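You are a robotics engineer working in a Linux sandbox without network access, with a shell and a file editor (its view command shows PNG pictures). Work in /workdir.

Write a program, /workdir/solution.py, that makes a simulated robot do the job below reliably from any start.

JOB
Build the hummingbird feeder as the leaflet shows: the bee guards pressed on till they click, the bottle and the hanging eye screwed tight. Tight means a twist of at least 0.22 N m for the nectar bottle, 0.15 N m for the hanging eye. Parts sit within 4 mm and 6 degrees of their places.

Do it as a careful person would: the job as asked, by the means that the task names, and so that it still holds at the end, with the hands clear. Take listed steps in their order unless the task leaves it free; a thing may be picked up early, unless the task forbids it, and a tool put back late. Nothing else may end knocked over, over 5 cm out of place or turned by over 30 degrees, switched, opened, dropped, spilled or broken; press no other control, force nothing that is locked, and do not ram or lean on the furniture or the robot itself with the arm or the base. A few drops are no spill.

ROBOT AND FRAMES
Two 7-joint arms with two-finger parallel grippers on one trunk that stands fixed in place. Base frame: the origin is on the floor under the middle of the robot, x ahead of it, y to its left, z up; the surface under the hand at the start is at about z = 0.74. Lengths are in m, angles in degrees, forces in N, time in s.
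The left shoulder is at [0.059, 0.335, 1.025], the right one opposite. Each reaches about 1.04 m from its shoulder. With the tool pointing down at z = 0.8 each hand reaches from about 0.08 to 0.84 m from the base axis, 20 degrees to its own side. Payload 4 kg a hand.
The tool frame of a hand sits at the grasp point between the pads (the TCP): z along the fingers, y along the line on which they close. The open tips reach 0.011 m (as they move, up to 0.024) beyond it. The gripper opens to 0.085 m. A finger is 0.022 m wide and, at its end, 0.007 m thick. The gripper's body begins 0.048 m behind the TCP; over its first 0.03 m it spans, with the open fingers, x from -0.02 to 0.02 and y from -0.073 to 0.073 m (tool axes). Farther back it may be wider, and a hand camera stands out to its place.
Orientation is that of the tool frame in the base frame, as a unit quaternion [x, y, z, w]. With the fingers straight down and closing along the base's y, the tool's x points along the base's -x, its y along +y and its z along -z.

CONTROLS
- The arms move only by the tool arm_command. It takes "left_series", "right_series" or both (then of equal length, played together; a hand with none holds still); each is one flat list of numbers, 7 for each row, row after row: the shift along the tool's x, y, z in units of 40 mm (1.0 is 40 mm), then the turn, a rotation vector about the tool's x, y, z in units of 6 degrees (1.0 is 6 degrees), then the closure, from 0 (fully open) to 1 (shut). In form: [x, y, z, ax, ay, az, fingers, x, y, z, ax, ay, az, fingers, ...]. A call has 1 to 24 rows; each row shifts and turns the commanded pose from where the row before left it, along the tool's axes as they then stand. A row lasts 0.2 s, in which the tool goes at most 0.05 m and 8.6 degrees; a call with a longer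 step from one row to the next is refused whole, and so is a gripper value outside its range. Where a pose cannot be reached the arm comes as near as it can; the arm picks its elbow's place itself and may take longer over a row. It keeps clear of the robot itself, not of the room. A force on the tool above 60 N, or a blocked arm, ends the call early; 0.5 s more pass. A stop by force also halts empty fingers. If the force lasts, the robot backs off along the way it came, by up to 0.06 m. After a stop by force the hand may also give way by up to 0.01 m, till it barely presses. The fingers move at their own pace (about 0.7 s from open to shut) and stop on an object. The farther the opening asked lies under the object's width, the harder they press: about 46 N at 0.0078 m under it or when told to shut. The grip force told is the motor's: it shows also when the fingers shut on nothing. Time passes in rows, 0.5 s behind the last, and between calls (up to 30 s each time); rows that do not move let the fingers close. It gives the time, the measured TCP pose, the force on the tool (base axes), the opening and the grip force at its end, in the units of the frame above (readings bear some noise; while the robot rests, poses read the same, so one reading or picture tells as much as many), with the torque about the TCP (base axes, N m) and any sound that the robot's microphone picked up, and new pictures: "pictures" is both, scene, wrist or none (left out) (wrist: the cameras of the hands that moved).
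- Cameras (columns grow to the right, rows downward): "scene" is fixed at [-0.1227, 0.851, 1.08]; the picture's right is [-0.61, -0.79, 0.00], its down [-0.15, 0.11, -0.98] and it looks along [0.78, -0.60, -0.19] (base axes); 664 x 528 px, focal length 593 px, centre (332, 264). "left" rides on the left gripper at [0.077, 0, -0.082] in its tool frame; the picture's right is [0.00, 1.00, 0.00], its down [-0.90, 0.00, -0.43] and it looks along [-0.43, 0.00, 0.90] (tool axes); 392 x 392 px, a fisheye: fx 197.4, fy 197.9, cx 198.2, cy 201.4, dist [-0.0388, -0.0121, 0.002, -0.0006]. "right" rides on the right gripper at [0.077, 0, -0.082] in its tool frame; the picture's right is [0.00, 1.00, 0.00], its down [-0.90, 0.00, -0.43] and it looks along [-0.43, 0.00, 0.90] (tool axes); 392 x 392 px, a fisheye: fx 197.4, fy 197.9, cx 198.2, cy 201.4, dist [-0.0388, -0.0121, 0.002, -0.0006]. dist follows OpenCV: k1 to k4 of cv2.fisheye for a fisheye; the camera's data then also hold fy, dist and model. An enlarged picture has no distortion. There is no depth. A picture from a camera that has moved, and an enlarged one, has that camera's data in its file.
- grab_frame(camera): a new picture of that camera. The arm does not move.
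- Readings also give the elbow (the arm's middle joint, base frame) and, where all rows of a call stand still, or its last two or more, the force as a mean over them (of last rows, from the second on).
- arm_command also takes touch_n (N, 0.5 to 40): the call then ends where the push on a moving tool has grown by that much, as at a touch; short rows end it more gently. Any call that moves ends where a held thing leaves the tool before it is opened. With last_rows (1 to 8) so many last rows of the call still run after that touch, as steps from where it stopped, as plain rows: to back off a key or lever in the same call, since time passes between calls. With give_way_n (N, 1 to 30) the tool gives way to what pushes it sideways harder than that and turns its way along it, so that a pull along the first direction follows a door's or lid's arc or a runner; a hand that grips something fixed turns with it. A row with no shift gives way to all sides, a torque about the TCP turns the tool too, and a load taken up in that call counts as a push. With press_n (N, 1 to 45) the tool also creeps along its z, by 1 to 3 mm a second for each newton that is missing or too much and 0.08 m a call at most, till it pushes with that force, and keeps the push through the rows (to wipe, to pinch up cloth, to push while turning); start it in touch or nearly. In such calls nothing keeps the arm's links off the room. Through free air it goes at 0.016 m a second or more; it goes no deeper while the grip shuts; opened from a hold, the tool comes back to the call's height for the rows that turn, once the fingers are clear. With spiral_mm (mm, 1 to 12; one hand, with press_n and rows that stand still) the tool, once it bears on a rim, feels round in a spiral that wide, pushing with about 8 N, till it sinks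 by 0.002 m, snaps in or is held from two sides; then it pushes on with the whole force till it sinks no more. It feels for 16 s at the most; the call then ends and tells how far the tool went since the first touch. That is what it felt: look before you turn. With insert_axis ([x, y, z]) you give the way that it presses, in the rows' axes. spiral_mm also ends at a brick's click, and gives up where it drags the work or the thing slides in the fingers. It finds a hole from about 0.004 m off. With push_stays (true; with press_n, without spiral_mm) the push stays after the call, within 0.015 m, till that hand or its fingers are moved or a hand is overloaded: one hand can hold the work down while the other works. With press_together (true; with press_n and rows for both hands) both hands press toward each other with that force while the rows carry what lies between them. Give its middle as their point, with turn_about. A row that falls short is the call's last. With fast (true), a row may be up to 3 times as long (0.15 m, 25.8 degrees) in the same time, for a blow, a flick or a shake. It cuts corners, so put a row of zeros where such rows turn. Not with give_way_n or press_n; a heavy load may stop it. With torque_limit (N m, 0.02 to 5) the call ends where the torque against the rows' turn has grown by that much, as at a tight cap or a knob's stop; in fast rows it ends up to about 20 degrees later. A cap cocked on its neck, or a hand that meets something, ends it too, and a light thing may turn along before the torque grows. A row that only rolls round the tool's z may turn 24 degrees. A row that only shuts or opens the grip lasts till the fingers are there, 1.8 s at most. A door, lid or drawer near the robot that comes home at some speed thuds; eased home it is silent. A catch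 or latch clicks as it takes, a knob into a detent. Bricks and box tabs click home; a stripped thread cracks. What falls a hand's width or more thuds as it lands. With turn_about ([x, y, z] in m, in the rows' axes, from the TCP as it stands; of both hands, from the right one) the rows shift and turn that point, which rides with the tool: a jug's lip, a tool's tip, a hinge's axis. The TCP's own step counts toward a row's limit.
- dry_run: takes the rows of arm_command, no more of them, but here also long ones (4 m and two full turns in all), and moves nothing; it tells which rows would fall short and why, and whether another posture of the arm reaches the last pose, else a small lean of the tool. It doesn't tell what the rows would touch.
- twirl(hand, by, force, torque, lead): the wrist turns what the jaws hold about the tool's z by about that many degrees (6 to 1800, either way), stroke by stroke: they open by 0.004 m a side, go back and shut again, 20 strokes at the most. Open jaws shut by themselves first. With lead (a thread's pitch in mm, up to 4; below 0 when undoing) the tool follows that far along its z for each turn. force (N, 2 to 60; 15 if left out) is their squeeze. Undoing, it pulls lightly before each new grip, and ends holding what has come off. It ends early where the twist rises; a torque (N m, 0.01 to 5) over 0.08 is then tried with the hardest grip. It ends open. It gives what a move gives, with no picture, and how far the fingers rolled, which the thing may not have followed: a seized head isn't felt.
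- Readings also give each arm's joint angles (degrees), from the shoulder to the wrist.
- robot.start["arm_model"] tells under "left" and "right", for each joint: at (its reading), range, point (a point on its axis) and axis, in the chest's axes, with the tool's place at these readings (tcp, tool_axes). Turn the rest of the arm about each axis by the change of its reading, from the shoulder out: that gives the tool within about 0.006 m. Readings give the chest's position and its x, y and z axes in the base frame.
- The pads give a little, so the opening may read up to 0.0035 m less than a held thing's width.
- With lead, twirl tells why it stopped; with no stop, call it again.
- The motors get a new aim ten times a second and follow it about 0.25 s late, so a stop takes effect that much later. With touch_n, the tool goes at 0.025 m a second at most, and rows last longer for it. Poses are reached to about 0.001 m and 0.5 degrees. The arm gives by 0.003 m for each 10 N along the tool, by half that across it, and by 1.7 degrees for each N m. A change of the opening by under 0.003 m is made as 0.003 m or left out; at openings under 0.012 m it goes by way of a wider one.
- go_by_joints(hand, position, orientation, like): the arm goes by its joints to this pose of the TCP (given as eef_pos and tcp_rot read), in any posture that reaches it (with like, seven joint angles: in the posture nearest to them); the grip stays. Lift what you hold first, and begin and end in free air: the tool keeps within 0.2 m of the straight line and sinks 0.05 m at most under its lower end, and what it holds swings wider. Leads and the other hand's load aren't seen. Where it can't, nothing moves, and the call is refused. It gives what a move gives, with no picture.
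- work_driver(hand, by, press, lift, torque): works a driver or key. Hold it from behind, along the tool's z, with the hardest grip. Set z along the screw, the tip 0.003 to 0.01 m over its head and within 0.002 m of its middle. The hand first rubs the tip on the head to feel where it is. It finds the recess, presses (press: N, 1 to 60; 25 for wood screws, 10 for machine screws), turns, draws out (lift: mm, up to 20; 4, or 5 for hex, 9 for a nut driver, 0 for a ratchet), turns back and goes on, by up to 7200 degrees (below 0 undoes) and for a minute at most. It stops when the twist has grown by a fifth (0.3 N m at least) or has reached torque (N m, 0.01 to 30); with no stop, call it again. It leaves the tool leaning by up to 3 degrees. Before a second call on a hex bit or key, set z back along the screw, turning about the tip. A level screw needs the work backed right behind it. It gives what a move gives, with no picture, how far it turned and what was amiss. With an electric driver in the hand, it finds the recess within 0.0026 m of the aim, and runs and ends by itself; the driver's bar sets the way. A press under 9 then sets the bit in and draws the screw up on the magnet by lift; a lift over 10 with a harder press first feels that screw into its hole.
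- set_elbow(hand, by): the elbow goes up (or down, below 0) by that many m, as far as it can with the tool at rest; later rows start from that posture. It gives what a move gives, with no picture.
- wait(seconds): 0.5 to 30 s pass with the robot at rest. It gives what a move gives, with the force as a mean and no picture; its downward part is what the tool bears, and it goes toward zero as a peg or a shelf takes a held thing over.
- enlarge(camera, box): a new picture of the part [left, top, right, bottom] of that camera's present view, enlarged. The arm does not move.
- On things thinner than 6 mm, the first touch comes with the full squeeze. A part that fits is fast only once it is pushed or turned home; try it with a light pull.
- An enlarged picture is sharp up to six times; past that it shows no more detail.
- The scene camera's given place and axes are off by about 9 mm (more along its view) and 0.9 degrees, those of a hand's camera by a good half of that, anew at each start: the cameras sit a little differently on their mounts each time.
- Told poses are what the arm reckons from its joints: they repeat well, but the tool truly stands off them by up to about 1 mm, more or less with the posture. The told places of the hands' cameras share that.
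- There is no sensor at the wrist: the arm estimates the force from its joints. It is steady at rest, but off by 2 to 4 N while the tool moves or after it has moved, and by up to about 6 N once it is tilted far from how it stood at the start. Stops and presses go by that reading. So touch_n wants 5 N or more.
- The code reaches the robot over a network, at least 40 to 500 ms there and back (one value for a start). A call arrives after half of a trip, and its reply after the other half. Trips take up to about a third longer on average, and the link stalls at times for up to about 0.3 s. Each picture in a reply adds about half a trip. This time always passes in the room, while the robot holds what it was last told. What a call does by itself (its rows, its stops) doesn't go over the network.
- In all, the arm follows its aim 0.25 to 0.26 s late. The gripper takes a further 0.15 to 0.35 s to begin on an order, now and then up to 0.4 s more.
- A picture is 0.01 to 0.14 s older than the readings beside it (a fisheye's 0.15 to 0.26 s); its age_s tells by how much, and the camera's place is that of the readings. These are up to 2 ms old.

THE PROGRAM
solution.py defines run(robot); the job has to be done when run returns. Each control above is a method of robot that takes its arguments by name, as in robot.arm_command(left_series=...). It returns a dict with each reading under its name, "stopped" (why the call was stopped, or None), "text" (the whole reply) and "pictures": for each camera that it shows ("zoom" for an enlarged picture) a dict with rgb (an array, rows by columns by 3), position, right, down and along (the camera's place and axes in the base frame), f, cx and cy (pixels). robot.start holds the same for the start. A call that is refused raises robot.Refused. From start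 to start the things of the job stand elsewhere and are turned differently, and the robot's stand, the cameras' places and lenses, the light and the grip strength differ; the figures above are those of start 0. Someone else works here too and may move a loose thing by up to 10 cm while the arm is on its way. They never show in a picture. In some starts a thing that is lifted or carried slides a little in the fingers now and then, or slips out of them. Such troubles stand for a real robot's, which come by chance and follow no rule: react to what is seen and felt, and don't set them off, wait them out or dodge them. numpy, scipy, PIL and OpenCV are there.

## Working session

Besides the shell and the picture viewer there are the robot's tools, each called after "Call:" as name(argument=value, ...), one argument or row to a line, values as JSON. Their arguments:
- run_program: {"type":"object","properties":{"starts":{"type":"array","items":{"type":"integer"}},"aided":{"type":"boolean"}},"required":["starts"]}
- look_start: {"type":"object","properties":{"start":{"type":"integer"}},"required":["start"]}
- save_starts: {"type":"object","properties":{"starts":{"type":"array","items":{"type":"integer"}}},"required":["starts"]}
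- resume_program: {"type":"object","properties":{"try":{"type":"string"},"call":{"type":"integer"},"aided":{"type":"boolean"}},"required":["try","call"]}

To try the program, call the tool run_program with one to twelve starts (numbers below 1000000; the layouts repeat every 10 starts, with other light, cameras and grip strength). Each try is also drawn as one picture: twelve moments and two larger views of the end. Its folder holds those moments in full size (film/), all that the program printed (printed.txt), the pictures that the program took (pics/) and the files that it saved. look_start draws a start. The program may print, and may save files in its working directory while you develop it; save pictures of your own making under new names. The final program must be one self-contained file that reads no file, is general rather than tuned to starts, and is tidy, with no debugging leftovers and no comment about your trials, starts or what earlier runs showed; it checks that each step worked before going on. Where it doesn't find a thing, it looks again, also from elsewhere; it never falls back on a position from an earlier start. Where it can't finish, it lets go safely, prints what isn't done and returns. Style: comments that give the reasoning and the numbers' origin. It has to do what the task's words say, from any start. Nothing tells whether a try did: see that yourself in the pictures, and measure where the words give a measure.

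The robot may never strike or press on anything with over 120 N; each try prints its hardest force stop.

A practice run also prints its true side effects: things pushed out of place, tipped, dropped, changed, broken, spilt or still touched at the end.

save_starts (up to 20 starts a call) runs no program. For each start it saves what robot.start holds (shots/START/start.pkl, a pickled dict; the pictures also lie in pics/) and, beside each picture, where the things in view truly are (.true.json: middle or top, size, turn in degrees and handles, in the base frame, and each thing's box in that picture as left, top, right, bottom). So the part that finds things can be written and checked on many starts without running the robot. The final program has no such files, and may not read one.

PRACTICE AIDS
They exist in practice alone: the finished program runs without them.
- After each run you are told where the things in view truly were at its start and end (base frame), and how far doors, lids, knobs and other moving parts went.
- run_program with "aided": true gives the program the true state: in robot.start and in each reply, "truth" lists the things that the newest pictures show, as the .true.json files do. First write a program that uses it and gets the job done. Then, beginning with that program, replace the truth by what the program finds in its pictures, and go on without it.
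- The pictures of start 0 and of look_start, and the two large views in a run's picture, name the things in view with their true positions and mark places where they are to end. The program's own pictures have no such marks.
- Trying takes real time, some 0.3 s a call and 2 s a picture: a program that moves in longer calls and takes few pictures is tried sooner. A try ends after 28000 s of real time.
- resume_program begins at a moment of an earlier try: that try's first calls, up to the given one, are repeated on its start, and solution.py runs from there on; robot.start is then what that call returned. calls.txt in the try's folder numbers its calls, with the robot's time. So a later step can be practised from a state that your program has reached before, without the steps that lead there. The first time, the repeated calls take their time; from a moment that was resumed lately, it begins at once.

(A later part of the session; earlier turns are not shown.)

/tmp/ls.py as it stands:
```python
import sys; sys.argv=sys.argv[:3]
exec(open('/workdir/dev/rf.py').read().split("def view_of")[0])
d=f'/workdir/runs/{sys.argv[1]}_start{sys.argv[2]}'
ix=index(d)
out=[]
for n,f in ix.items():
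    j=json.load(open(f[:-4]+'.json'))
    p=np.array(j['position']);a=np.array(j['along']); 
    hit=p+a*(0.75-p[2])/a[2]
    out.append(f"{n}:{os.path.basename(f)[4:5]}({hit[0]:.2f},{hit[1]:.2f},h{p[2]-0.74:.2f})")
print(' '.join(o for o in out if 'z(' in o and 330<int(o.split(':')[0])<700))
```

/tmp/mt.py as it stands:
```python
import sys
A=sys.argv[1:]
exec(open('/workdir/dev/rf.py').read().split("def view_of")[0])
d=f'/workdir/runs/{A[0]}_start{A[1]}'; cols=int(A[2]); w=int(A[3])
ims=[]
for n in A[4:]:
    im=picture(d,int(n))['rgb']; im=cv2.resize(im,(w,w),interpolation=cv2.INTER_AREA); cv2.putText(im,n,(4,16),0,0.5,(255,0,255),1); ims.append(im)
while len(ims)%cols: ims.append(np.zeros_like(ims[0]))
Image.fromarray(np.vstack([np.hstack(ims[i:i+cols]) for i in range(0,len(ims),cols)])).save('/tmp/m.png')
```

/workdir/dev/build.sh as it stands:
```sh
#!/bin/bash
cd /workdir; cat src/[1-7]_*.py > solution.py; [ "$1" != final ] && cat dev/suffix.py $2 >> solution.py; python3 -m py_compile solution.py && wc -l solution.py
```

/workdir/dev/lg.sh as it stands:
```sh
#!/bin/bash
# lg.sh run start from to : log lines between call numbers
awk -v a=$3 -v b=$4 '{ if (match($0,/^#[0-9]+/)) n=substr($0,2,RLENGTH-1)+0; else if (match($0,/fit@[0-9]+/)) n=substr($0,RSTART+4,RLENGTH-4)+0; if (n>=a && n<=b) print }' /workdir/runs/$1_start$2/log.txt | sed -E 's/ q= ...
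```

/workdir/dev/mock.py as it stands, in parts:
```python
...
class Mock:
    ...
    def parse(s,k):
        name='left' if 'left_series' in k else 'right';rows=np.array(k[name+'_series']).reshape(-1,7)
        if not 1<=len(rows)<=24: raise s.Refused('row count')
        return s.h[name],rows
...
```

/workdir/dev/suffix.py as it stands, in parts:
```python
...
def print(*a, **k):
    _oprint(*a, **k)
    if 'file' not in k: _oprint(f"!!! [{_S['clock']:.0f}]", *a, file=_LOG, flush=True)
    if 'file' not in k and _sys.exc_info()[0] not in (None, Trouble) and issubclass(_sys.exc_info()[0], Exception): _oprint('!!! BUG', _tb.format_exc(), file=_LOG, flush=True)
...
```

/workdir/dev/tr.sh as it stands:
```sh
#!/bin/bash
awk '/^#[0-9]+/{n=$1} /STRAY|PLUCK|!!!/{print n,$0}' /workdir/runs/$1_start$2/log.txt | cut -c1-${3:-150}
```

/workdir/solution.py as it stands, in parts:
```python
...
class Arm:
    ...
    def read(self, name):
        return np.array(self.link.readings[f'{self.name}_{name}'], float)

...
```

View /workdir/runs/041_start215/film.png

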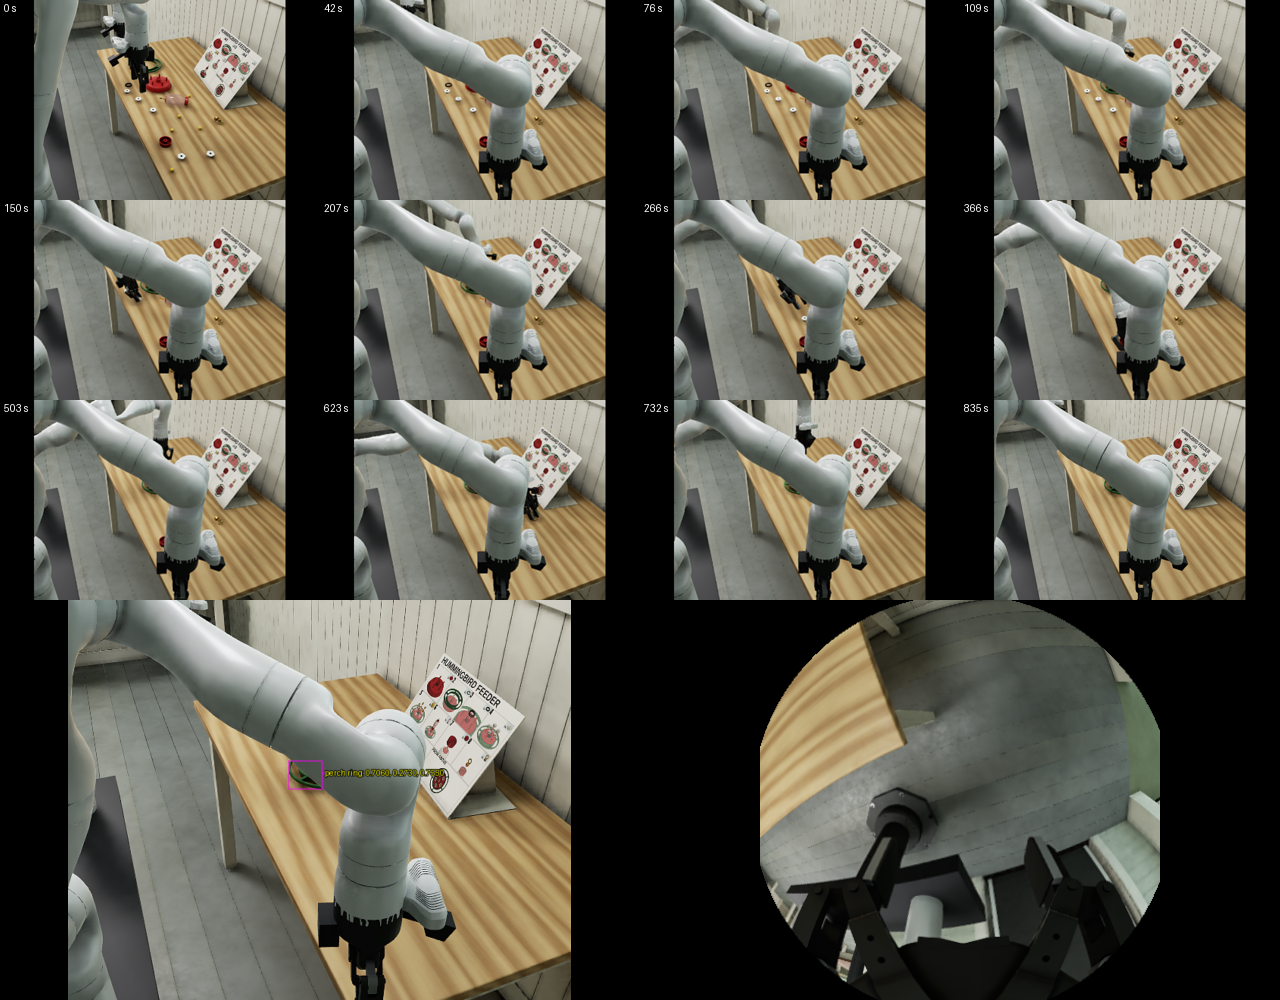

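```bash
cd /workdir; export OMP_NUM_THREADS=1 OPENBLAS_NUM_THREADS=1; sed -i 's/330<int(o.split(.:.)\[0\])<700/LO<int(o.split(":")[0])<HI/; s/^import sys; sys.argv=sys.argv\[:3\]/import sys; LO,HI=map(int,sys.argv[3:5]); sys.argv=sys.argv[:3]/' /tmp/ls.py; python3 /tmp/ls.py 041 213 520 640; sed -n 555,625p runs/041_start213/calls.txt | awk '{printf "%s:%s:%s ", $1,$2,substr($4,1,4)}'; sed -n 1,150p src/5_arm.py
```

```text
536:z(0.50,-0.01,h0.25) 543:z(0.69,0.03,h0.26) 544:z(0.69,0.03,h0.26) 569:z(0.65,0.12,h0.23) 571:z(0.65,0.14,h0.23) 573:z(0.66,0.14,h0.23) 575:z(0.68,0.14,h0.23) 580:z(0.66,0.09,h0.23) 598:z(0.65,0.08,h0.27) 599:z(0.65,0.08,h0.27) 605:z(0.63,0.60,h0.20) 617:z(0.64,0.28,h0.30) 622:z(0.68,0.11,h0.33) 623:z(0.68,0.11,h0.33) 625:z(0.68,0.11,h0.33) 630:z(0.64,0.28,h0.30) 632:z(0.64,0.28,h0.30) 635:z(0.55,0.16,h0.41) 636:z(0.55,0.16,h0.41) 637:z(0.55,0.16,h0.41) 638:z(0.55,0.16,h0.41)
555:718.5:arm_ 556:720.9:arm_ 557:722.0:arm_ 558:723.9:arm_ 559:727.1:arm_ 560:729.0:arm_ 561:729.9:arm_ 562:732.4:arm_ 563:733.8:arm_ 564:735.5:arm_ 565:738.6:arm_ 566:740.4:arm_ 567:741.2:arm_ 568:742.6:arm_ 569:742.8:enla 570:744.8:arm_ 571:745.0:enla 572:747.0:arm_ 573:747.2:enla 574:749.2:arm_ 575:749.4:enla 576:751.2:arm_ 577:754.7:arm_ 578:756.7:arm_ 579:757.5:arm_ 580:757.7:enla 581:758.1:dry_ 582:764.1:arm_ 583:766.7:arm_ 584:768.1:arm_ 585:769.0:arm_ 586:769.9:arm_ 587:770.7:arm_ 588:771.6:arm_ 589:772.5:arm_ 590:773.4:arm_ 591:774.2:arm_ 592:775.1:arm_ 593:777.3:arm_ 594:779.1:arm_ 595:780.0:arm_ 596:781.2:arm_ 597:782.3:arm_ 598:782.4:enla 599:782.7:enla 600:783.0:dry_ 601:787.8:arm_ 602:788.0:dry_ 603:791.8:arm_ 604:792.1:grab 605:792.4:enla 606:795.8:arm_ 607:797.2:arm_ 608:797.3:dry_ 609:800.0:arm_ 610:800.8:arm_ 611:802.3:arm_ 612:803.5:arm_ 613:803.8:dry_ 614:807.4:arm_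 615:808.6:arm_ 616:808.8:grab 617:809.1:enla 618:809.5:grab 619:809.9:dry_ 620:813.7:arm_ 621:814.6:arm_ 622:814.7:enla 623:815.0:enla 624:815.4:grab 625:815.7:enla # -------------------------------------------------------------------- arms

class Link:
    """Passes calls to the robot and keeps its latest readings and the sounds heard."""

    def __init__(self, robot):
        self.robot, self.readings, self.sounds = robot, robot.start, ''

    def call(self, control, **arguments):
        try:
            reply = getattr(self.robot, control)(**arguments)
        except self.robot.Refused as refusal:
            raise Trouble(f'{control} was refused: {refusal}') from None
        if 'clock' in reply:
            self.readings = reply
        self.sounds += ''.join(line for line in reply['text'].splitlines() if line.startswith('heard'))
        return reply


class Arm:
    """One arm with its hand and camera."""
    UPPER_ARM, FOREARM, HAND = 0.4208, 0.3144, 0.3095   # between the joints of robot.start['arm_model']
    FULL_OPENING = 0.0855

    def __init__(self, link, name):
        self.link, self.name = link, name
        self.side = 1 if name == 'left' else -1
        self.shoulder = np.array([0.059, 0.335 * self.side, 1.025])
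        self.goal = self.pose        # rows are steps from the commanded pose, so it is reckoned along
        self.asked = self.FULL_OPENING
        self.load = self.hold = None   # the part in the fingers, and its pose in the tool's frame
        self.grasp = None              # how the fingers are set round a part, until they are clear of it again
        self.mount, self.gains = np.zeros(6), np.ones(3)   # corrections of the camera's place and colours
        self.fisheye = View(link.readings['pictures'][name], self.pose, self.opening, self.mount)

    def read(self, name):
        return np.array(self.link.readings[f'{self.name}_{name}'], float)

    @property
    def pose(self):
        return Pose(self.read('eef_pos'), Rotation.from_quat(self.read('tcp_rot')).as_matrix())

    @property
    def opening(self):
        return float(self.read('opening'))

    @property
    def wrist(self):
        """The angle of the last joint."""
        return self.read('joint angles')[6]

    @property
    def roll_over(self):
        """The forearm's roll. Past a quarter turn, the last joint is far from where posture() expects it."""
        return self.read('joint angles')[4]

    def holds(self, grip):
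        """Whether the fingers press on something as wide as that grip."""
        return self.read('finger_force') > 4 and -grip.give < self.opening / MM - grip.width < 3

    def carries(self, kind):
        return self.load is not None and self.load.kind is kind

    def cloud(self):
        """Points on the hand and on its load, in the tool's frame."""
        points = hand_points(round(max(self.opening, self.asked) / MM))
        return np.vstack([points, self.hold(self.load.kind.shape.corners)]) if self.load else points

    def heading(self, point):
        return azimuth(point - self.shoulder)

    def posture(self, pose):
        """With the elbow up: the wrist's place and its three joint angles, counted as on the left arm."""
        wrist = pose.p - self.HAND * pose.axis
        span = np.linalg.norm(wrist - self.shoulder)
        bend = np.arccos(min(1, max(-1, (self.FOREARM ** 2 + span ** 2 - self.UPPER_ARM ** 2)
                                    / (2 * self.FOREARM * span))))
        pitch = np.degrees(np.arccos((wrist[2] - self.shoulder[2]) / span) + bend)
        M = spin((0, -pitch, 0)) @ spin(-UP * self.heading(wrist)) @ pose.R * [-1, -1, 1]
        j6 = np.copysign(np.degrees(np.arccos(min(1, max(-1, M[2, 2])))), M[0, 2])
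        # In a straight wrist only the sum of joints 5 and 7 counts.
        j5 = np.degrees(np.arctan(M[1, 2] / (M[0, 2] or 1e-9))) * min(1, abs(j6) / 20)
        twist = np.degrees(np.arctan2(M[1, 0] - M[0, 1], M[0, 0] + M[1, 1]))
        return wrist, j5, j6, nearest(twist - j5, 0)

    def strain(self, *poses):
        """0 if all poses are easy, 1 at the edge of what the arm can do, infinite beyond it."""
        ease = 1
        for pose in poses:
            wrist, j5, j6, j7 = self.posture(pose)
            span = np.linalg.norm(wrist - self.shoulder)
            # The arm is straight at 0.735 m, joints 6 and 7 end at 117 and 175, and the trunk has to be cleared.
            ease = min(ease, (0.722 - span) / 0.08, (span - 0.3) / 0.06, (110 - abs(j6)) / 25,
                       (160 - max(abs(j7), abs(j5 + j7))) / 70,
                       (np.hypot(*wrist[:2]) - 0.29) / 0.06, (self.side * wrist[1] + 0.25) / 0.1)
            if ease < 0:
                return np.inf
        return 1 - ease

    def between(self, start, end):
        """Poses a row apart from start to end, rolling the way that the wrist can go."""
        ends = []
        for pose in (start, end):
            wrist, j5, _, j7 = self.posture(pose)
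            lean = swing(-UP, pose.axis)
            roll = nearest(azimuth((spin(-lean) @ pose.R)[:, 0]), self.heading(wrist) - j5 - j7)
            ends.append(np.array([*pose.p, *lean[:2], roll]))
        change = ends[1] - ends[0]
        count = int(max(np.linalg.norm(change[:3]) / 0.042, np.linalg.norm(change[3:]) / 7.5)) + 1
        return [Pose(x[:3], spin((x[3], x[4], 0)) @ aim(x[5])) for x in np.linspace(*ends, count + 1)]

    def rows(self, poses, step=0.048, turn=8.4):
        """The rows, each a shift and a turn, that lead from the commanded pose through these."""
        rows = []
        for start, end in zip([self.goal, *poses], poses):
            move = start.inverse() @ end
            vector = turn_of(move.R)
            count = int(max(np.linalg.norm(move.p) / step, np.linalg.norm(vector) / turn)) + 1
            rows += [np.append(spin(-vector * k / count) @ move.p, vector) / count for k in range(count)]
        return rows

    def series(self, rows):
        closure = 1 - self.asked / self.FULL_OPENING
        units = [0.04] * 3 + [6] * 3
        return {f'{self.name}_series': [round(float(x), 6) for row in rows for x in (*(row / units), closure)]}

    def reaches(self, poses):
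        """Whether the arm, from its present posture, can follow these poses."""
        every = len(poses) // 22 + 1
        rows = self.rows(poses[::-every][::-1], 4, 360)
        return 'fall short' not in self.link.call('dry_run', **self.series(rows))['text']

    def play(self, rows, **options):
        """Plays the rows, and tells whether the touch asked for ended them."""
        for first in range(0, len(rows), 24):
            start, some = self.goal, rows[first:first + 24]
            reply = self.link.call('arm_command', **self.series(some), **options)
            for row in some:
                self.goal = self.goal @ Pose(row[:3], spin(row[3:]))
            if reply['stopped'] and "on the row's line" in reply['stopped']:
                line = self.goal.p - start.p
                self.goal = Pose(start.p + line * (line @ (self.pose.p - start.p)) / (line @ line), self.goal.R)
                return True
            if reply['stopped'] or 'out of reach' in reply['text']:
                self.goal = self.pose
                raise Trouble(reply['stopped'] or f'the {self.name} hand fell short')
        return False

    def glide(self, *poses, step=0.048):
        """Moves through free air. The next move makes up for the error that friction leaves in this one."""
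```

```bash
cd /workdir; export OMP_NUM_THREADS=1 OPENBLAS_NUM_THREADS=1; cat dev/slips.py | head -30; python3 /tmp/ls.py 041 215 440 700 | tr ' ' '\n' | tail -32 | tr '\n' ' '; sed -n 150,240p src/5_arm.py
```

```text
import glob,re,sys,pickle,numpy as np
names={'perch ring':'perch ring','gasket':'gasket','flower':'feeder flower','bee guard':'bee guard','nectar bottle':'nectar bottle','ant moat':'ant moat','hanging eye':'hanging eye'}
tot=0
for d in sorted(glob.glob('/workdir/runs/0*_start*')):
    try: L=open(d+'/log.txt').read().split('\n')
    except: continue
    if not any('begin>survey' in l for l in L[:5]): continue
    tot+=1
    ev=[];n=0
    for i,l in enumerate(L):
        m=re.match(r'#(\d+) ',l)
        if m: n=int(m.group(1))
        if l.startswith('!!!') and ('left the tool' in l or 'slid in' in l):
            plan=next((x for x in L[i::-1] if x.startswith('   plan')),'')
            nm=next((k for k in names if k in plan),None)
            p=re.search(r'p=([-\d.,]+)',next(x for x in L[i::-1] if x.startswith('#') and ' p=' in x)).group(1)
            ev.append((n,nm,re.search(r'row \d+|slid',l).group(0),np.array([float(x) for x in p.split(',')])/1e3))
    if not ev: continue
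    R=[]
    try:
        with open(d+'/fits.pkl','rb') as f:
            while True: R.append(pickle.load(f))
    except Exception: pass
    end=[l for l in L if l.startswith('!!!')][-1][-40:]
    for n,nm,row,p in ev:
        T=None;B=None
        for r in R:
            if r.get('truth') and r['n']:
                b=[t for t in r['truth'] if t['name']=='feeder base']
                if b: B=b[0]
441:z(0.69,0.30,h0.23) 443:z(0.70,0.30,h0.23) 448:z(0.69,0.25,h0.23) 467:z(0.67,0.23,h0.27) 468:z(0.67,0.23,h0.27) 474:z(0.55,-0.19,h0.19) 480:z(0.70,0.27,h0.32) 481:z(0.70,0.27,h0.32) 482:z(0.70,0.27,h0.32) 490:z(0.73,0.24,h0.33) 491:z(0.73,0.24,h0.33) 497:z(0.85,-0.07,h0.19) 511:z(0.79,-0.09,h0.28) 516:z(0.84,-0.14,h0.20) 530:z(0.63,0.09,h0.19) 544:z(0.60,-0.04,h0.30) 549:z(0.60,-0.01,h0.32) 554:z(0.59,-0.01,h0.18) 559:z(0.68,0.35,h0.31) 560:z(0.68,0.35,h0.31) 561:z(0.68,0.35,h0.31) 610:z(0.65,0.28,h0.30) 612:z(0.66,0.30,h0.30) 614:z(0.68,0.32,h0.29) 616:z(0.71,0.33,h0.29) 621:z(0.70,0.21,h0.29) 656:z(0.66,0.21,h0.34) 657:z(0.66,0.21,h0.34) 658:z(0.66,0.21,h0.34)         """Moves through free air. The next move makes up for the error that friction leaves in this one."""
        self.play(self.rows(poses, step) + [np.zeros(6)])
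        arrived = self.goal.near(self.pose, 0.008, 4)
        if not arrived:
            self.relax()
        self.goal = self.pose
        if not arrived:
            raise Trouble(f'the {self.name} hand was held up')

    def feel(self, end, slack, step=0.0049):
        """Goes to the pose until it touches something, and tells whether it came within the slack of it.

        The force estimate is off by up to 4 N on the move, so a touch that comes too early is tried twice.
        """
        line = end.p - self.goal.p
        for _ in range(2):
            self.play(self.rows([end], step), touch_n=6)
            if (end.p - self.pose.p) @ line < slack * np.linalg.norm(line):
                return True
        return False

    def push(self, shift):
        """Shifts the commanded pose; against something firm the arm gives, by about 1 mm for 1.4 N."""
        self.play(self.rows([self.goal + shift]))

    def relax(self):
        """Takes all force off the tool, so that it does not jump when the fingers open."""
        self.play(self.rows([self.pose]))

    def roll(self, by, advance, rate=23):
        """Turns about the tool's z, by so much a row at the most, and advances along it meanwhile."""
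        count = int(abs(by) / rate) + 1
        self.play([np.array([0, 0, advance, 0, 0, by]) / count] * count)

    def grip(self, opening):
        self.asked = opening
        self.play([np.zeros(6)])

    def pinch(self):
        """Shuts the fingers step by step until they press on something. Under 12 mm they make no small steps."""
        while self.asked > 0 and self.read('finger_force') < 15:
            self.grip(self.asked - 0.004 if self.asked > 0.016 else 0)

    def jump(self, pose):
        """Goes to the pose by the joints, into the posture with the elbow up.

        A forearm that has rolled over comes back in stages, as the hand swings out by 0.27 m on the way.
        """
        wrist, j5, j6, j7 = self.posture(pose)
        final = [-self.side * self.heading(wrist), 15, 0, 95, self.side * j5, j6, self.side * j7]
        stages = np.linspace(self.read('joint angles'), final, 5)[1:-1] if abs(self.roll_over) > 60 else []
        for stop, angles in [(self.tool_at(angles), angles) for angles in stages] + [(pose, final)]:
            stop += UP * max(0, pose.p[2] - stop.p[2])
            reply = self.link.call('go_by_joints', hand=self.name, position=stop.p.tolist(),
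                                   orientation=Rotation.from_matrix(stop.R).as_quat().tolist(),
                                   like=[float(x) for x in angles])
            self.goal = self.pose if reply['stopped'] else stop
            if reply['stopped']:
                raise Trouble(reply['stopped'])

    def tool_at(self, angles):
        """The tool's pose at these joint angles."""
        model = {name: np.array(value) for name, value in self.link.robot.start['arm_model'][self.name].items()}
        pose = Pose(model['tcp'], model['tool_axes'].T)
        for k in reversed(range(7)):
            pose = pose.turned(model['axis'][k] * (angles[k] - model['at'][k]), model['point'][k])
        return pose + self.shoulder * UP   # the chest stands upright, level with the shoulders

    def viewpoint(self, point, side, tilt, distance):
        """The tool's pose from which the camera looks straight at the point."""
        R = aim(side, tilt)
        return Pose(point - R @ (np.array([0.077, 0, -0.082]) + distance * np.array([-0.43, 0, 0.9])), R)

    def picture(self, box=None):
        """A new view from this hand: the whole fisheye picture, or that box of it enlarged."""
        if box is None:
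            picture = self.link.call('grab_frame', camera=self.name)['pictures'][self.name]
        else:
            picture = self.link.call('enlarge', camera=self.name, box=[int(x) for x in box])['pictures']['zoom']
        return View(picture, self.pose, self.opening, self.mount, self.gains)

    def look(self, point, radius):
        """A view of that ball, enlarged if it lies within 50 degrees of the lens's axis."""
        self.fisheye.mount(self.mount)
        point = (self.fisheye.tool @ self.pose.inverse())(point)
        pixel, half = self.fisheye.project(point), max(radius * self.fisheye.scale(point), 28)
        if np.linalg.norm(pixel - self.fisheye.middle) + 1.2 * half > 170:
            return self.picture()
        return self.picture(np.rint([*(pixel - half), *(pixel + half)]))
```

```bash
cd /workdir; export OMP_NUM_THREADS=1 OPENBLAS_NUM_THREADS=1; python3 /tmp/mt.py 041 215 3 340 448 480 656; timeout 400 python3 dev/slips.py | cut -c1-170 | tail -60
```

```text
012_start50 perch ring row 5 hand z 0.832 r=0.12 land z=0.747 tilt=0 r=0.224 | ] The feeder is built.
012_start50 hanging eye row 4 hand z 0.827 r=0.33 land z=0.748 tilt=105 r=0.341 | ] The feeder is built.
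012_start51 perch ring slid hand z 0.830 r=0.10 land z=0.747 tilt=0 r=0.268 |  ant moat, hanging eye
012_start52 nectar bottle row 5 hand z 0.915 r=0.16 land z=0.812 tilt=0 r=0.203 | ] The feeder is built.
013_start62 nectar bottle row 5 hand z 0.912 r=0.17 land z=0.029 tilt=90 r=0.264 |  ant moat, hanging eye
013_start65 gasket row 3 hand z 0.855 r=0.00 land z=0.784 tilt=14 r=0.000 | ] The feeder is built.
013_start65 hanging eye row 6 hand z 0.892 r=0.14 land z=0.748 tilt=105 r=0.148 | ] The feeder is built.
013_start68 flower row 8 hand z 0.831 r=0.40 land z=0.747 tilt=0 r=0.442 |  ant moat, hanging eye
013_start68 bee guard row 8 hand z 0.830 r=0.33 land z=0.748 tilt=180 r=0.379 |  ant moat, hanging eye
015_start71 nectar bottle row 16 hand z 0.917 r=0.17 land z=0.769 tilt=90 r=0.301 | ] The feeder is built.
015_start71 hanging eye row 5 hand z 0.827 r=0.25 land z=0.748 tilt=105 r=0.244 | ] The feeder is built.
015_start76 gasket row 11 hand z 1.049 r=0.29 None |  ant moat, hanging eye
015_start77 hanging eye row 7 hand z 0.878 r=0.17 land z=0.748 tilt=105 r=0.225 | ] The feeder is built.
015_start79 gasket row 1 hand z 0.770 r=0.28 land z=0.743 tilt=0 r=0.290 |  Not done: hanging eye
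018_start86 gasket row 16 hand z 0.836 r=0.06 land z=0.758 tilt=123 r=0.106 |  ant moat, hanging eye
23_start101 gasket row 3 hand z 0.854 r=0.01 land z=0.786 tilt=30 r=0.002 |  ant moat, hanging eye
23_start101 gasket row 1 hand z 0.801 r=0.01 land z=0.786 tilt=45 r=0.004 |  ant moat, hanging eye
023_start92 nectar bottle row 4 hand z 0.845 r=0.15 land z=0.769 tilt=90 r=0.136 |  ant moat, hanging eye
023_start92 ant moat row 5 hand z 0.854 r=0.40 land z=0.750 tilt=0 r=0.487 |  ant moat, hanging eye
24_start106 nectar bottle row 12 hand z 0.856 r=0.42 land z=0.769 tilt=90 r=0.370 | 80] STOP: bottle is on
25_start126 flower row 6 hand z 0.832 r=-1.00 None | ] The feeder is built.
25_start126 hanging eye row 7 hand z 0.873 r=-1.00 None | ] The feeder is built.
25_start126 hanging eye row 5 hand z 0.829 r=-1.00 None | ] The feeder is built.
25_start127 hanging eye row 7 hand z 0.928 r=-1.00 None | ] The feeder is built.
28_start130 hanging eye row 4 hand z 0.826 r=-1.00 None | ] The feeder is built.
28_start133 gasket row 2 hand z 0.824 r=-1.00 None | ] The feeder is built.
28_start134 bee guard row 6 hand z 0.834 r=-1.00 None | ] The feeder is built.
28_start134 nectar bottle row 8 hand z 0.881 r=-1.00 None | ] The feeder is built.
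28_start136 hanging eye slid hand z 0.974 r=-1.00 None | ] The feeder is built.
29_start157 hanging eye row 2 hand z 0.844 r=-1.00 None | ] The feeder is built.
29_start158 flower row 6 hand z 0.846 r=-1.00 None | ] The feeder is built.
29_start158 flower row 21 hand z 0.784 r=-1.00 None | ] The feeder is built.
29_start158 flower row 8 hand z 0.829 r=-1.00 None | ] The feeder is built.
29_start158 bee guard row 8 hand z 0.829 r=-1.00 None | ] The feeder is built.
32_start160 gasket row 5 hand z 0.831 r=-1.00 None | ] The feeder is built.
32_start164 bee guard row 9 hand z 0.786 r=-1.00 None | ] The feeder is built.
32_start166 flower slid hand z 0.830 r=-1.00 None | ] The feeder is built.
32_start168 flower row 6 hand z 0.829 r=-1.00 None | ] The feeder is built.
32_start168 nectar bottle row 4 hand z 0.875 r=-1.00 None | ] The feeder is built.
36_start192 flower slid hand z 0.832 r=0.02 land z=0.816 tilt=5 r=0.025 | ost recent call last):
36_start192 nectar bottle row 5 hand z 0.849 r=0.26 land z=0.769 tilt=90 r=0.344 | ost recent call last):
37_start194 bee guard row 4 hand z 0.832 r=0.25 land z=0.747 tilt=0 r=0.244 |  ant moat, hanging eye
40_start192 flower row 17 hand z 0.831 r=0.20 land z=0.777 tilt=0 r=0.047 | ost recent call last):
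40_start205 flower row 9 hand z 0.842 r=0.31 land z=0.747 tilt=180 r=0.365 | ost recent call last):
40_start205 bee guard row 4 hand z 0.831 r=0.55 land z=0.748 tilt=88 r=0.568 | ost recent call last):
40_start208 bee guard row 6 hand z 0.840 r=0.12 land z=0.748 tilt=90 r=0.193 | ost recent call last):
126
```

View /tmp/m.png

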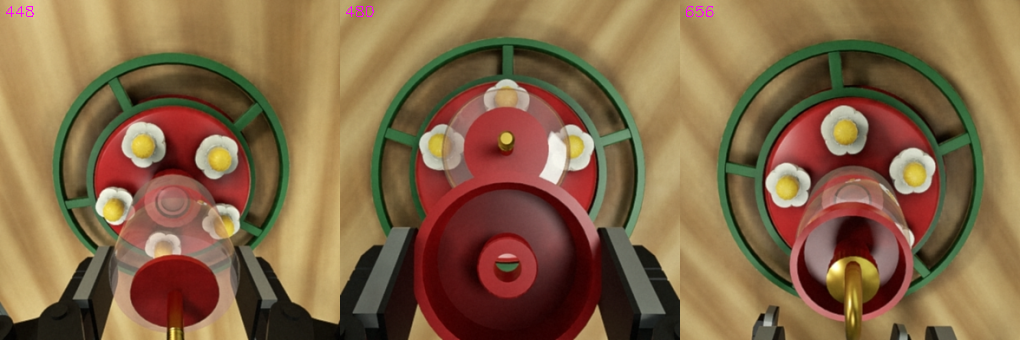

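```bash
cd /workdir; dev/build.sh
```

```text
2531 solution.py
```

Call:
run_program(
  starts=[218],
  aided=true,
)

```text
start 218: the program ran to its end; ended at 892 s after 635 calls; force stops 0; side effects: none; picture: runs/042_start218/film.png
truly, at the start (base frame, m): feeder base middle [0.714, 0.18, 0.767], turned -113.0 degrees; perch ring middle [0.716, 0.415, 0.747], turned -4.0 degrees; gasket middle [0.554, 0.389, 0.743], turned 96.0 degrees; feeder flower middle [0.762, -0.165, 0.747], turned 100.0 degrees; feeder flower middle [0.568, 0.052, 0.747], turned 164.0 degrees; feeder flower middle [0.541, 0.12, 0.747], turned 1.0 degrees; feeder flower middle [0.875, -0.25, 0.747], turned -42.0 degrees; feeder flower middle [0.654, -0.413, 0.747], turned -107.0 degrees; ant moat middle [0.583, -0.165, 0.75], turned 41.0 degrees; bee guard middle [0.717, -0.246, 0.747], turned -147.0 degrees; bee guard middle [0.637, -0.261, 0.747], turned 65.0 degrees; bee guard middle [0.814, -0.325, 0.747], turned 173.0 degrees; bee guard middle [0.505, -0.21, 0.747], turned 69.0 degrees; bee guard middle [0.56, -0.297, 0.747], turned 92.0 degrees; nectar bottle middle [0.751, -0.004, 0.769], turned -42.0 degrees; hanging eye middle [0.689, -0.167, 0.748], turned -79.0 degrees
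truly, at the end (base frame, m): feeder base middle [0.695, 0.179, 0.767], turned -179.0 degrees; perch ring middle [0.693, 0.179, 0.755], turned -107.0 degrees; feeder flower middle [0.722, 0.142, 0.777], turned 109.0 degrees; feeder flower middle [0.669, 0.141, 0.777], turned 110.0 degrees; feeder flower middle [0.694, 0.225, 0.777], turned -108.0 degrees; feeder flower middle [0.738, 0.194, 0.777], turned -109.0 degrees; feeder flower middle [0.651, 0.193, 0.777], turned -108.0 degrees; ant moat middle [0.696, 0.179, 0.901], turned 31.0 degrees; bee guard middle [0.651, 0.192, 0.792], turned 171.0 degrees; bee guard middle [0.695, 0.225, 0.792], turned 27.0 degrees; bee guard middle [0.668, 0.141, 0.792], turned 120.0 degrees; bee guard middle [0.722, 0.142, 0.792], turned 45.0 degrees; bee guard middle [0.739, 0.193, 0.792], turned 84.0 degrees; nectar bottle middle [0.695, 0.179, 0.848], turned -156.0 degrees; hanging eye middle [0.695, 0.179, 0.933], turned -109.0 degrees
perch ring: the fingers missed the perch ring
The feeder is built.
```

```bash
cd /workdir; cp bak/solution_041.py solution.py; dev/tr.sh 042 218; n=$(dev/tr.sh 042 218 | grep "fell short" | head -1 | sed 's/^#\([0-9]*\).*/\1/'); [ -n "$n" ] && dev/lg.sh 042 218 $((n-14)) $((n+12)) 210 | grep -v "fit@"
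```

```text
#59 !!! [81] perch ring: the fingers missed the perch ring
#635 !!! [892] The feeder is built.
```

```bash
cd /workdir; cmp solution.py bak/solution_041.py && echo "solution.py = clean 041"; diff -r src bak/src_041 && echo "src = 041"; ls runs | tail -3; export OMP_NUM_THREADS=1 OPENBLAS_NUM_THREADS=1; python3 /tmp/ls.py 041 218 395 520; echo; sed -n 425,490p runs/041_start218/calls.txt | awk '{printf "%s:%s:%s ", $1,$2,substr($4,1,4)}'
```

```text
solution.py = clean 041
src = 041
041_start218
041_start219
042_start218
421:z(0.68,0.31,h0.30) 422:z(0.68,0.31,h0.30) 427:z(0.65,0.49,h0.25) 435:z(0.64,0.11,h0.26) 436:z(0.64,0.11,h0.26) 460:z(0.68,0.21,h0.23) 462:z(0.69,0.21,h0.23) 464:z(0.70,0.21,h0.23) 470:z(0.67,0.17,h0.23) 490:z(0.65,0.17,h0.27) 491:z(0.65,0.17,h0.27) 497:z(0.58,-0.20,h0.20) 503:z(0.69,0.18,h0.33) 504:z(0.69,0.18,h0.33) 505:z(0.69,0.18,h0.33) 513:z(0.71,0.15,h0.33) 514:z(0.71,0.15,h0.33)

425:555.3:arm_ 426:555.4:grab 427:555.8:enla 428:557.1:arm_ 429:560.3:arm_ 430:562.3:arm_ 431:562.5:dry_ 432:567.9:arm_ 433:572.0:arm_ 434:572.2:grab 435:572.5:enla 436:572.8:enla 437:574.5:arm_ 438:575.6:arm_ 439:576.7:arm_ 440:578.5:arm_ 441:579.3:arm_ 442:582.6:arm_ 443:584.3:arm_ 444:587.5:arm_ 445:589.3:arm_ 446:590.1:arm_ 447:593.1:arm_ 448:594.5:arm_ 449:596.2:arm_ 450:599.3:arm_ 451:601.3:arm_ 452:602.2:arm_ 453:604.6:arm_ 454:605.8:arm_ 455:607.6:arm_ 456:610.8:arm_ 457:612.6:arm_ 458:613.5:arm_ 459:615.6:arm_ 460:615.8:enla 461:617.8:arm_ 462:618.0:enla 463:620.0:arm_ 464:620.2:enla 465:622.2:arm_ 466:625.6:arm_ 467:627.6:arm_ 468:628.5:arm_ 469:630.4:arm_ 470:630.5:enla 471:630.9:dry_ 472:637.5:arm_ 473:640.0:arm_ 474:641.5:arm_ 475:642.3:arm_ 476:643.2:arm_ 477:644.0:arm_ 478:644.9:arm_ 479:645.8:arm_ 480:646.6:arm_ 481:647.5:arm_ 482:648.4:arm_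 483:649.2:arm_ 484:650.1:arm_ 485:651.3:arm_ 486:652.4:arm_ 487:654.0:arm_ 488:656.0:arm_ 489:657.1:arm_ 490:657.2:enla 
```

```bash
cd /workdir; export OMP_NUM_THREADS=1 OPENBLAS_NUM_THREADS=1; python3 /tmp/ls.py 041 218 360 428; echo; sed -n 372,428p runs/041_start218/calls.txt | awk '{printf "%s:%s:%s ", $1,$2,substr($4,1,5)}'; echo; echo; grep -l "fell short" runs/*/log.txt | tail -12; grep -h "fell short" runs/0[23]*/printed.txt | sort | uniq -c; n=$(awk '/^#[0-9]+/{n=substr($1,2)} /plan l nectar/{print n; exit}' runs/042_start218/log.txt); dev/lg.sh 042 218 $n $((n+36)) 170 | grep -v "fit@"
```

```text
361:z(0.85,-0.33,h0.20) 375:z(0.63,-0.02,h0.20) 381:z(0.72,0.15,h0.20) 382:z(0.72,0.15,h0.20) 421:z(0.68,0.31,h0.30) 422:z(0.68,0.31,h0.30) 427:z(0.65,0.49,h0.25)

372:471.2:dry_r 373:476.6:arm_c 374:476.8:grab_ 375:477.2:enlar 376:481.3:arm_c 377:482.7:arm_c 378:482.9:dry_r 379:485.4:arm_c 380:485.5:grab_ 381:485.9:enlar 382:486.1:enlar 383:487.7:arm_c 384:488.8:arm_c 385:489.8:arm_c 386:491.7:arm_c 387:492.6:arm_c 388:493.5:arm_c 389:494.3:arm_c 390:495.2:arm_c 391:496.0:arm_c 392:496.9:arm_c 393:498.2:arm_c 394:500.0:arm_c 395:500.4:dry_r 396:504.3:arm_c 397:504.5:grab_ 398:504.8:grab_ 399:509.1:arm_c 400:511.1:arm_c 401:511.3:dry_r 402:516.8:arm_c 403:519.3:arm_c 404:519.5:dry_r 405:525.0:arm_c 406:526.9:arm_c 407:527.7:arm_c 408:529.2:arm_c 409:530.6:arm_c 410:530.9:dry_r 411:534.5:arm_c 412:534.7:dry_r 413:536.6:arm_c 414:539.4:go_by 415:542.2:go_by 416:544.5:go_by 417:547.1:go_by 418:547.3:dry_r 419:549.1:arm_c 420:550.4:arm_c 421:550.6:enlar 422:550.9:enlar 423:551.3:grab_ 424:551.6:dry_r 425:555.3:arm_c 426:555.4:grab_ 427:555.8:enlar 428:557.1:arm_c 

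runs/014_start63/log.txt
runs/025_start128/log.txt
      3 nectar bottle: the left hand fell short
#410 [521] let_go>glide l n=2 p=708.5,146.1,854.4 yaw=12 tilt=29.0 F=-1.8,-0.6,0.4 Tz=0.00 w=25.2 gf=0  
=== fit_bottle after call 410 at 521 s
   plan l nectar bottle at 751,-3,769 style=(57, 0, 1) side=-42 cost=1.88 -> table 655,455,740
#412 [525] take>GO l n=12 p=742.9,3.4,831.4 yaw=-42 tilt=56.9 F=-4.3,-2.8,-2.3 Tz=0.58 w=79.2 gf=0  
   plan l nectar bottle at 752,-2,769 style=(57, 0, 1) side=-42 cost=1.48 -> table 655,455,740
#415 [530] take>pick_up>close>feel l n=13 p=744.2,4.2,772.2 yaw=-42 tilt=56.9 F=-3.8,-1.4,-2.6 Tz=0.44 w=79.2 gf=0  
#416 [532] take>pick_up>close>grip l n=1 p=743.9,4.3,771.8 yaw=-42 tilt=56.9 F=-3.6,-1.0,-2.4 Tz=0.38 w=58.0 gf=41  
#418 [537] set_down>GO l n=24 p=697.2,242.4,900.6 yaw=33 tilt=0.7 F=-2.2,-2.7,-2.4 Tz=0.38 w=58.0 gf=41  
#419 [542] set_down>GO l n=21 p=654.2,457.3,838.8 yaw=100 tilt=-32.7 F=-1.0,-2.2,-1.2 Tz=0.19 w=58.0 gf=41  
#420 [544] set_down>feel l n=5 p=654.3,457.4,822.6 yaw=100 tilt=-33.4 F=-2.4,-3.3,-0.6 Tz=0.36 w=58.0 gf=41 TOUCH 
#421 [545] set_down>let_go>relax l n=1 p=654.3,457.4,822.6 yaw=100 tilt=-33.2 F=-2.3,-3.4,-1.0 Tz=0.34 w=58.0 gf=42  
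#422 [546] set_down>let_go>grip l n=1 p=654.3,457.4,822.5 yaw=100 tilt=-33.8 F=-2.6,-2.3,-1.5 Tz=0.36 w=79.6 gf=0  
#423 [548] set_down>let_go>glide l n=3 p=654.4,457.9,883.2 yaw=100 tilt=-33.7 F=-1.4,-2.6,-1.6 Tz=0.31 w=79.6 gf=0  
   plan l nectar bottle at 655,455,812 style=(0, 0, 1) side=-65 cost=0.98 -> seat 691,189,776
#425 [553] take>GO l n=24 p=654.5,455.3,908.2 yaw=-65 tilt=-0.2 F=0.1,-0.9,1.4 Tz=0.09 w=76.7 gf=0  
#426 [554] take>GO l n=1 p=654.6,455.0,908.1 yaw=-65 tilt=-0.2 F=-0.1,-0.9,1.2 Tz=0.07 w=76.7 gf=0  
   plan l nectar bottle at 655,453,812 style=(0, 0, 0) side=-60 cost=0.58 -> seat 691,189,776
#429 [556] take>pick_up>close>GO l n=2 p=655.3,452.7,909.2 yaw=-60 tilt=0.1 F=-0.5,-0.3,0.1 Tz=0.03 w=76.7 gf=0  
#430 [559] take>pick_up>close>feel l n=13 p=655.8,452.1,849.7 yaw=-60 tilt=0.1 F=-0.3,-0.2,0.5 Tz=0.02 w=76.7 gf=0  
#431 [561] take>pick_up>close>grip l n=1 p=655.8,452.0,849.8 yaw=-60 tilt=0.1 F=-0.1,-0.1,0.3 Tz=0.03 w=58.0 gf=41  
#433 [567] line_up>GO l n=24 p=695.5,234.2,942.5 yaw=65 tilt=0.4 F=-1.7,-0.3,-0.5 Tz=-0.04 w=58.0 gf=42  
#434 [570] line_up>GO l n=10 p=711.6,144.6,920.9 yaw=116 tilt=-0.2 F=-0.5,-0.5,0.2 Tz=0.04 w=58.0 gf=41  
#438 [572] insert>glide l n=5 p=691.1,189.3,904.5 yaw=117 tilt=0.3 F=-1.2,0.3,0.1 Tz=-0.02 w=58.0 gf=42  
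#439 [573] insert>glide l n=2 p=691.4,189.1,903.0 yaw=117 tilt=0.3 F=-1.4,0.5,0.3 Tz=-0.09 w=58.0 gf=41  
#440 [574] insert>glide l n=2 p=691.4,189.1,901.6 yaw=117 tilt=0.3 F=-1.3,0.8,-0.3 Tz=-0.03 w=58.0 gf=41  
#441 [576] insert>feel l n=4 p=691.2,189.1,891.7 yaw=117 tilt=0.1 F=-1.4,-0.9,1.0 Tz=0.13 w=58.0 gf=42 TOUCH 
#442 [577] run_down>push l n=1 p=691.2,189.1,891.6 yaw=117 tilt=0.1 F=-2.2,-0.5,4.7 Tz=0.12 w=58.0 gf=42  
#443 [582] run_down>wind>roll l n=11 p=690.7,188.2,889.8 yaw=-130 tilt=-0.1 F=-1.8,-0.3,5.3 Tz=0.06 w=58.0 gf=42  
#444 [584] run_down>regrip>grip l n=1 p=690.7,188.2,889.8 yaw=-130 tilt=-0.1 F=-0.8,-1.0,0.9 Tz=0.02 w=71.6 gf=0  
#445 [587] run_down>regrip>roll l n=8 p=691.0,188.6,888.9 yaw=50 tilt=0.0 F=-1.3,-0.2,-0.3 Tz=0.01 w=71.6 gf=0  
#446 [589] run_down>regrip>grip l n=1 p=691.1,188.9,889.1 yaw=50 tilt=0.0 F=-0.8,-0.3,-0.6 Tz=0.02 w=58.0 gf=42  
```

```bash
cd /workdir; cmp solution.py bak/solution_041.py && echo same; wc -l solution.py; awk 'length>120' solution.py | wc -l; grep -nE "open\(|truth|pickle|imwrite|\.save\(|TODO|DEBUG" solution.py | head; python3 -c "import ast;ast.parse(open('/workdir/solution.py').read());print('ok')"
```

```text
same
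2421 solution.py
0
ok
```

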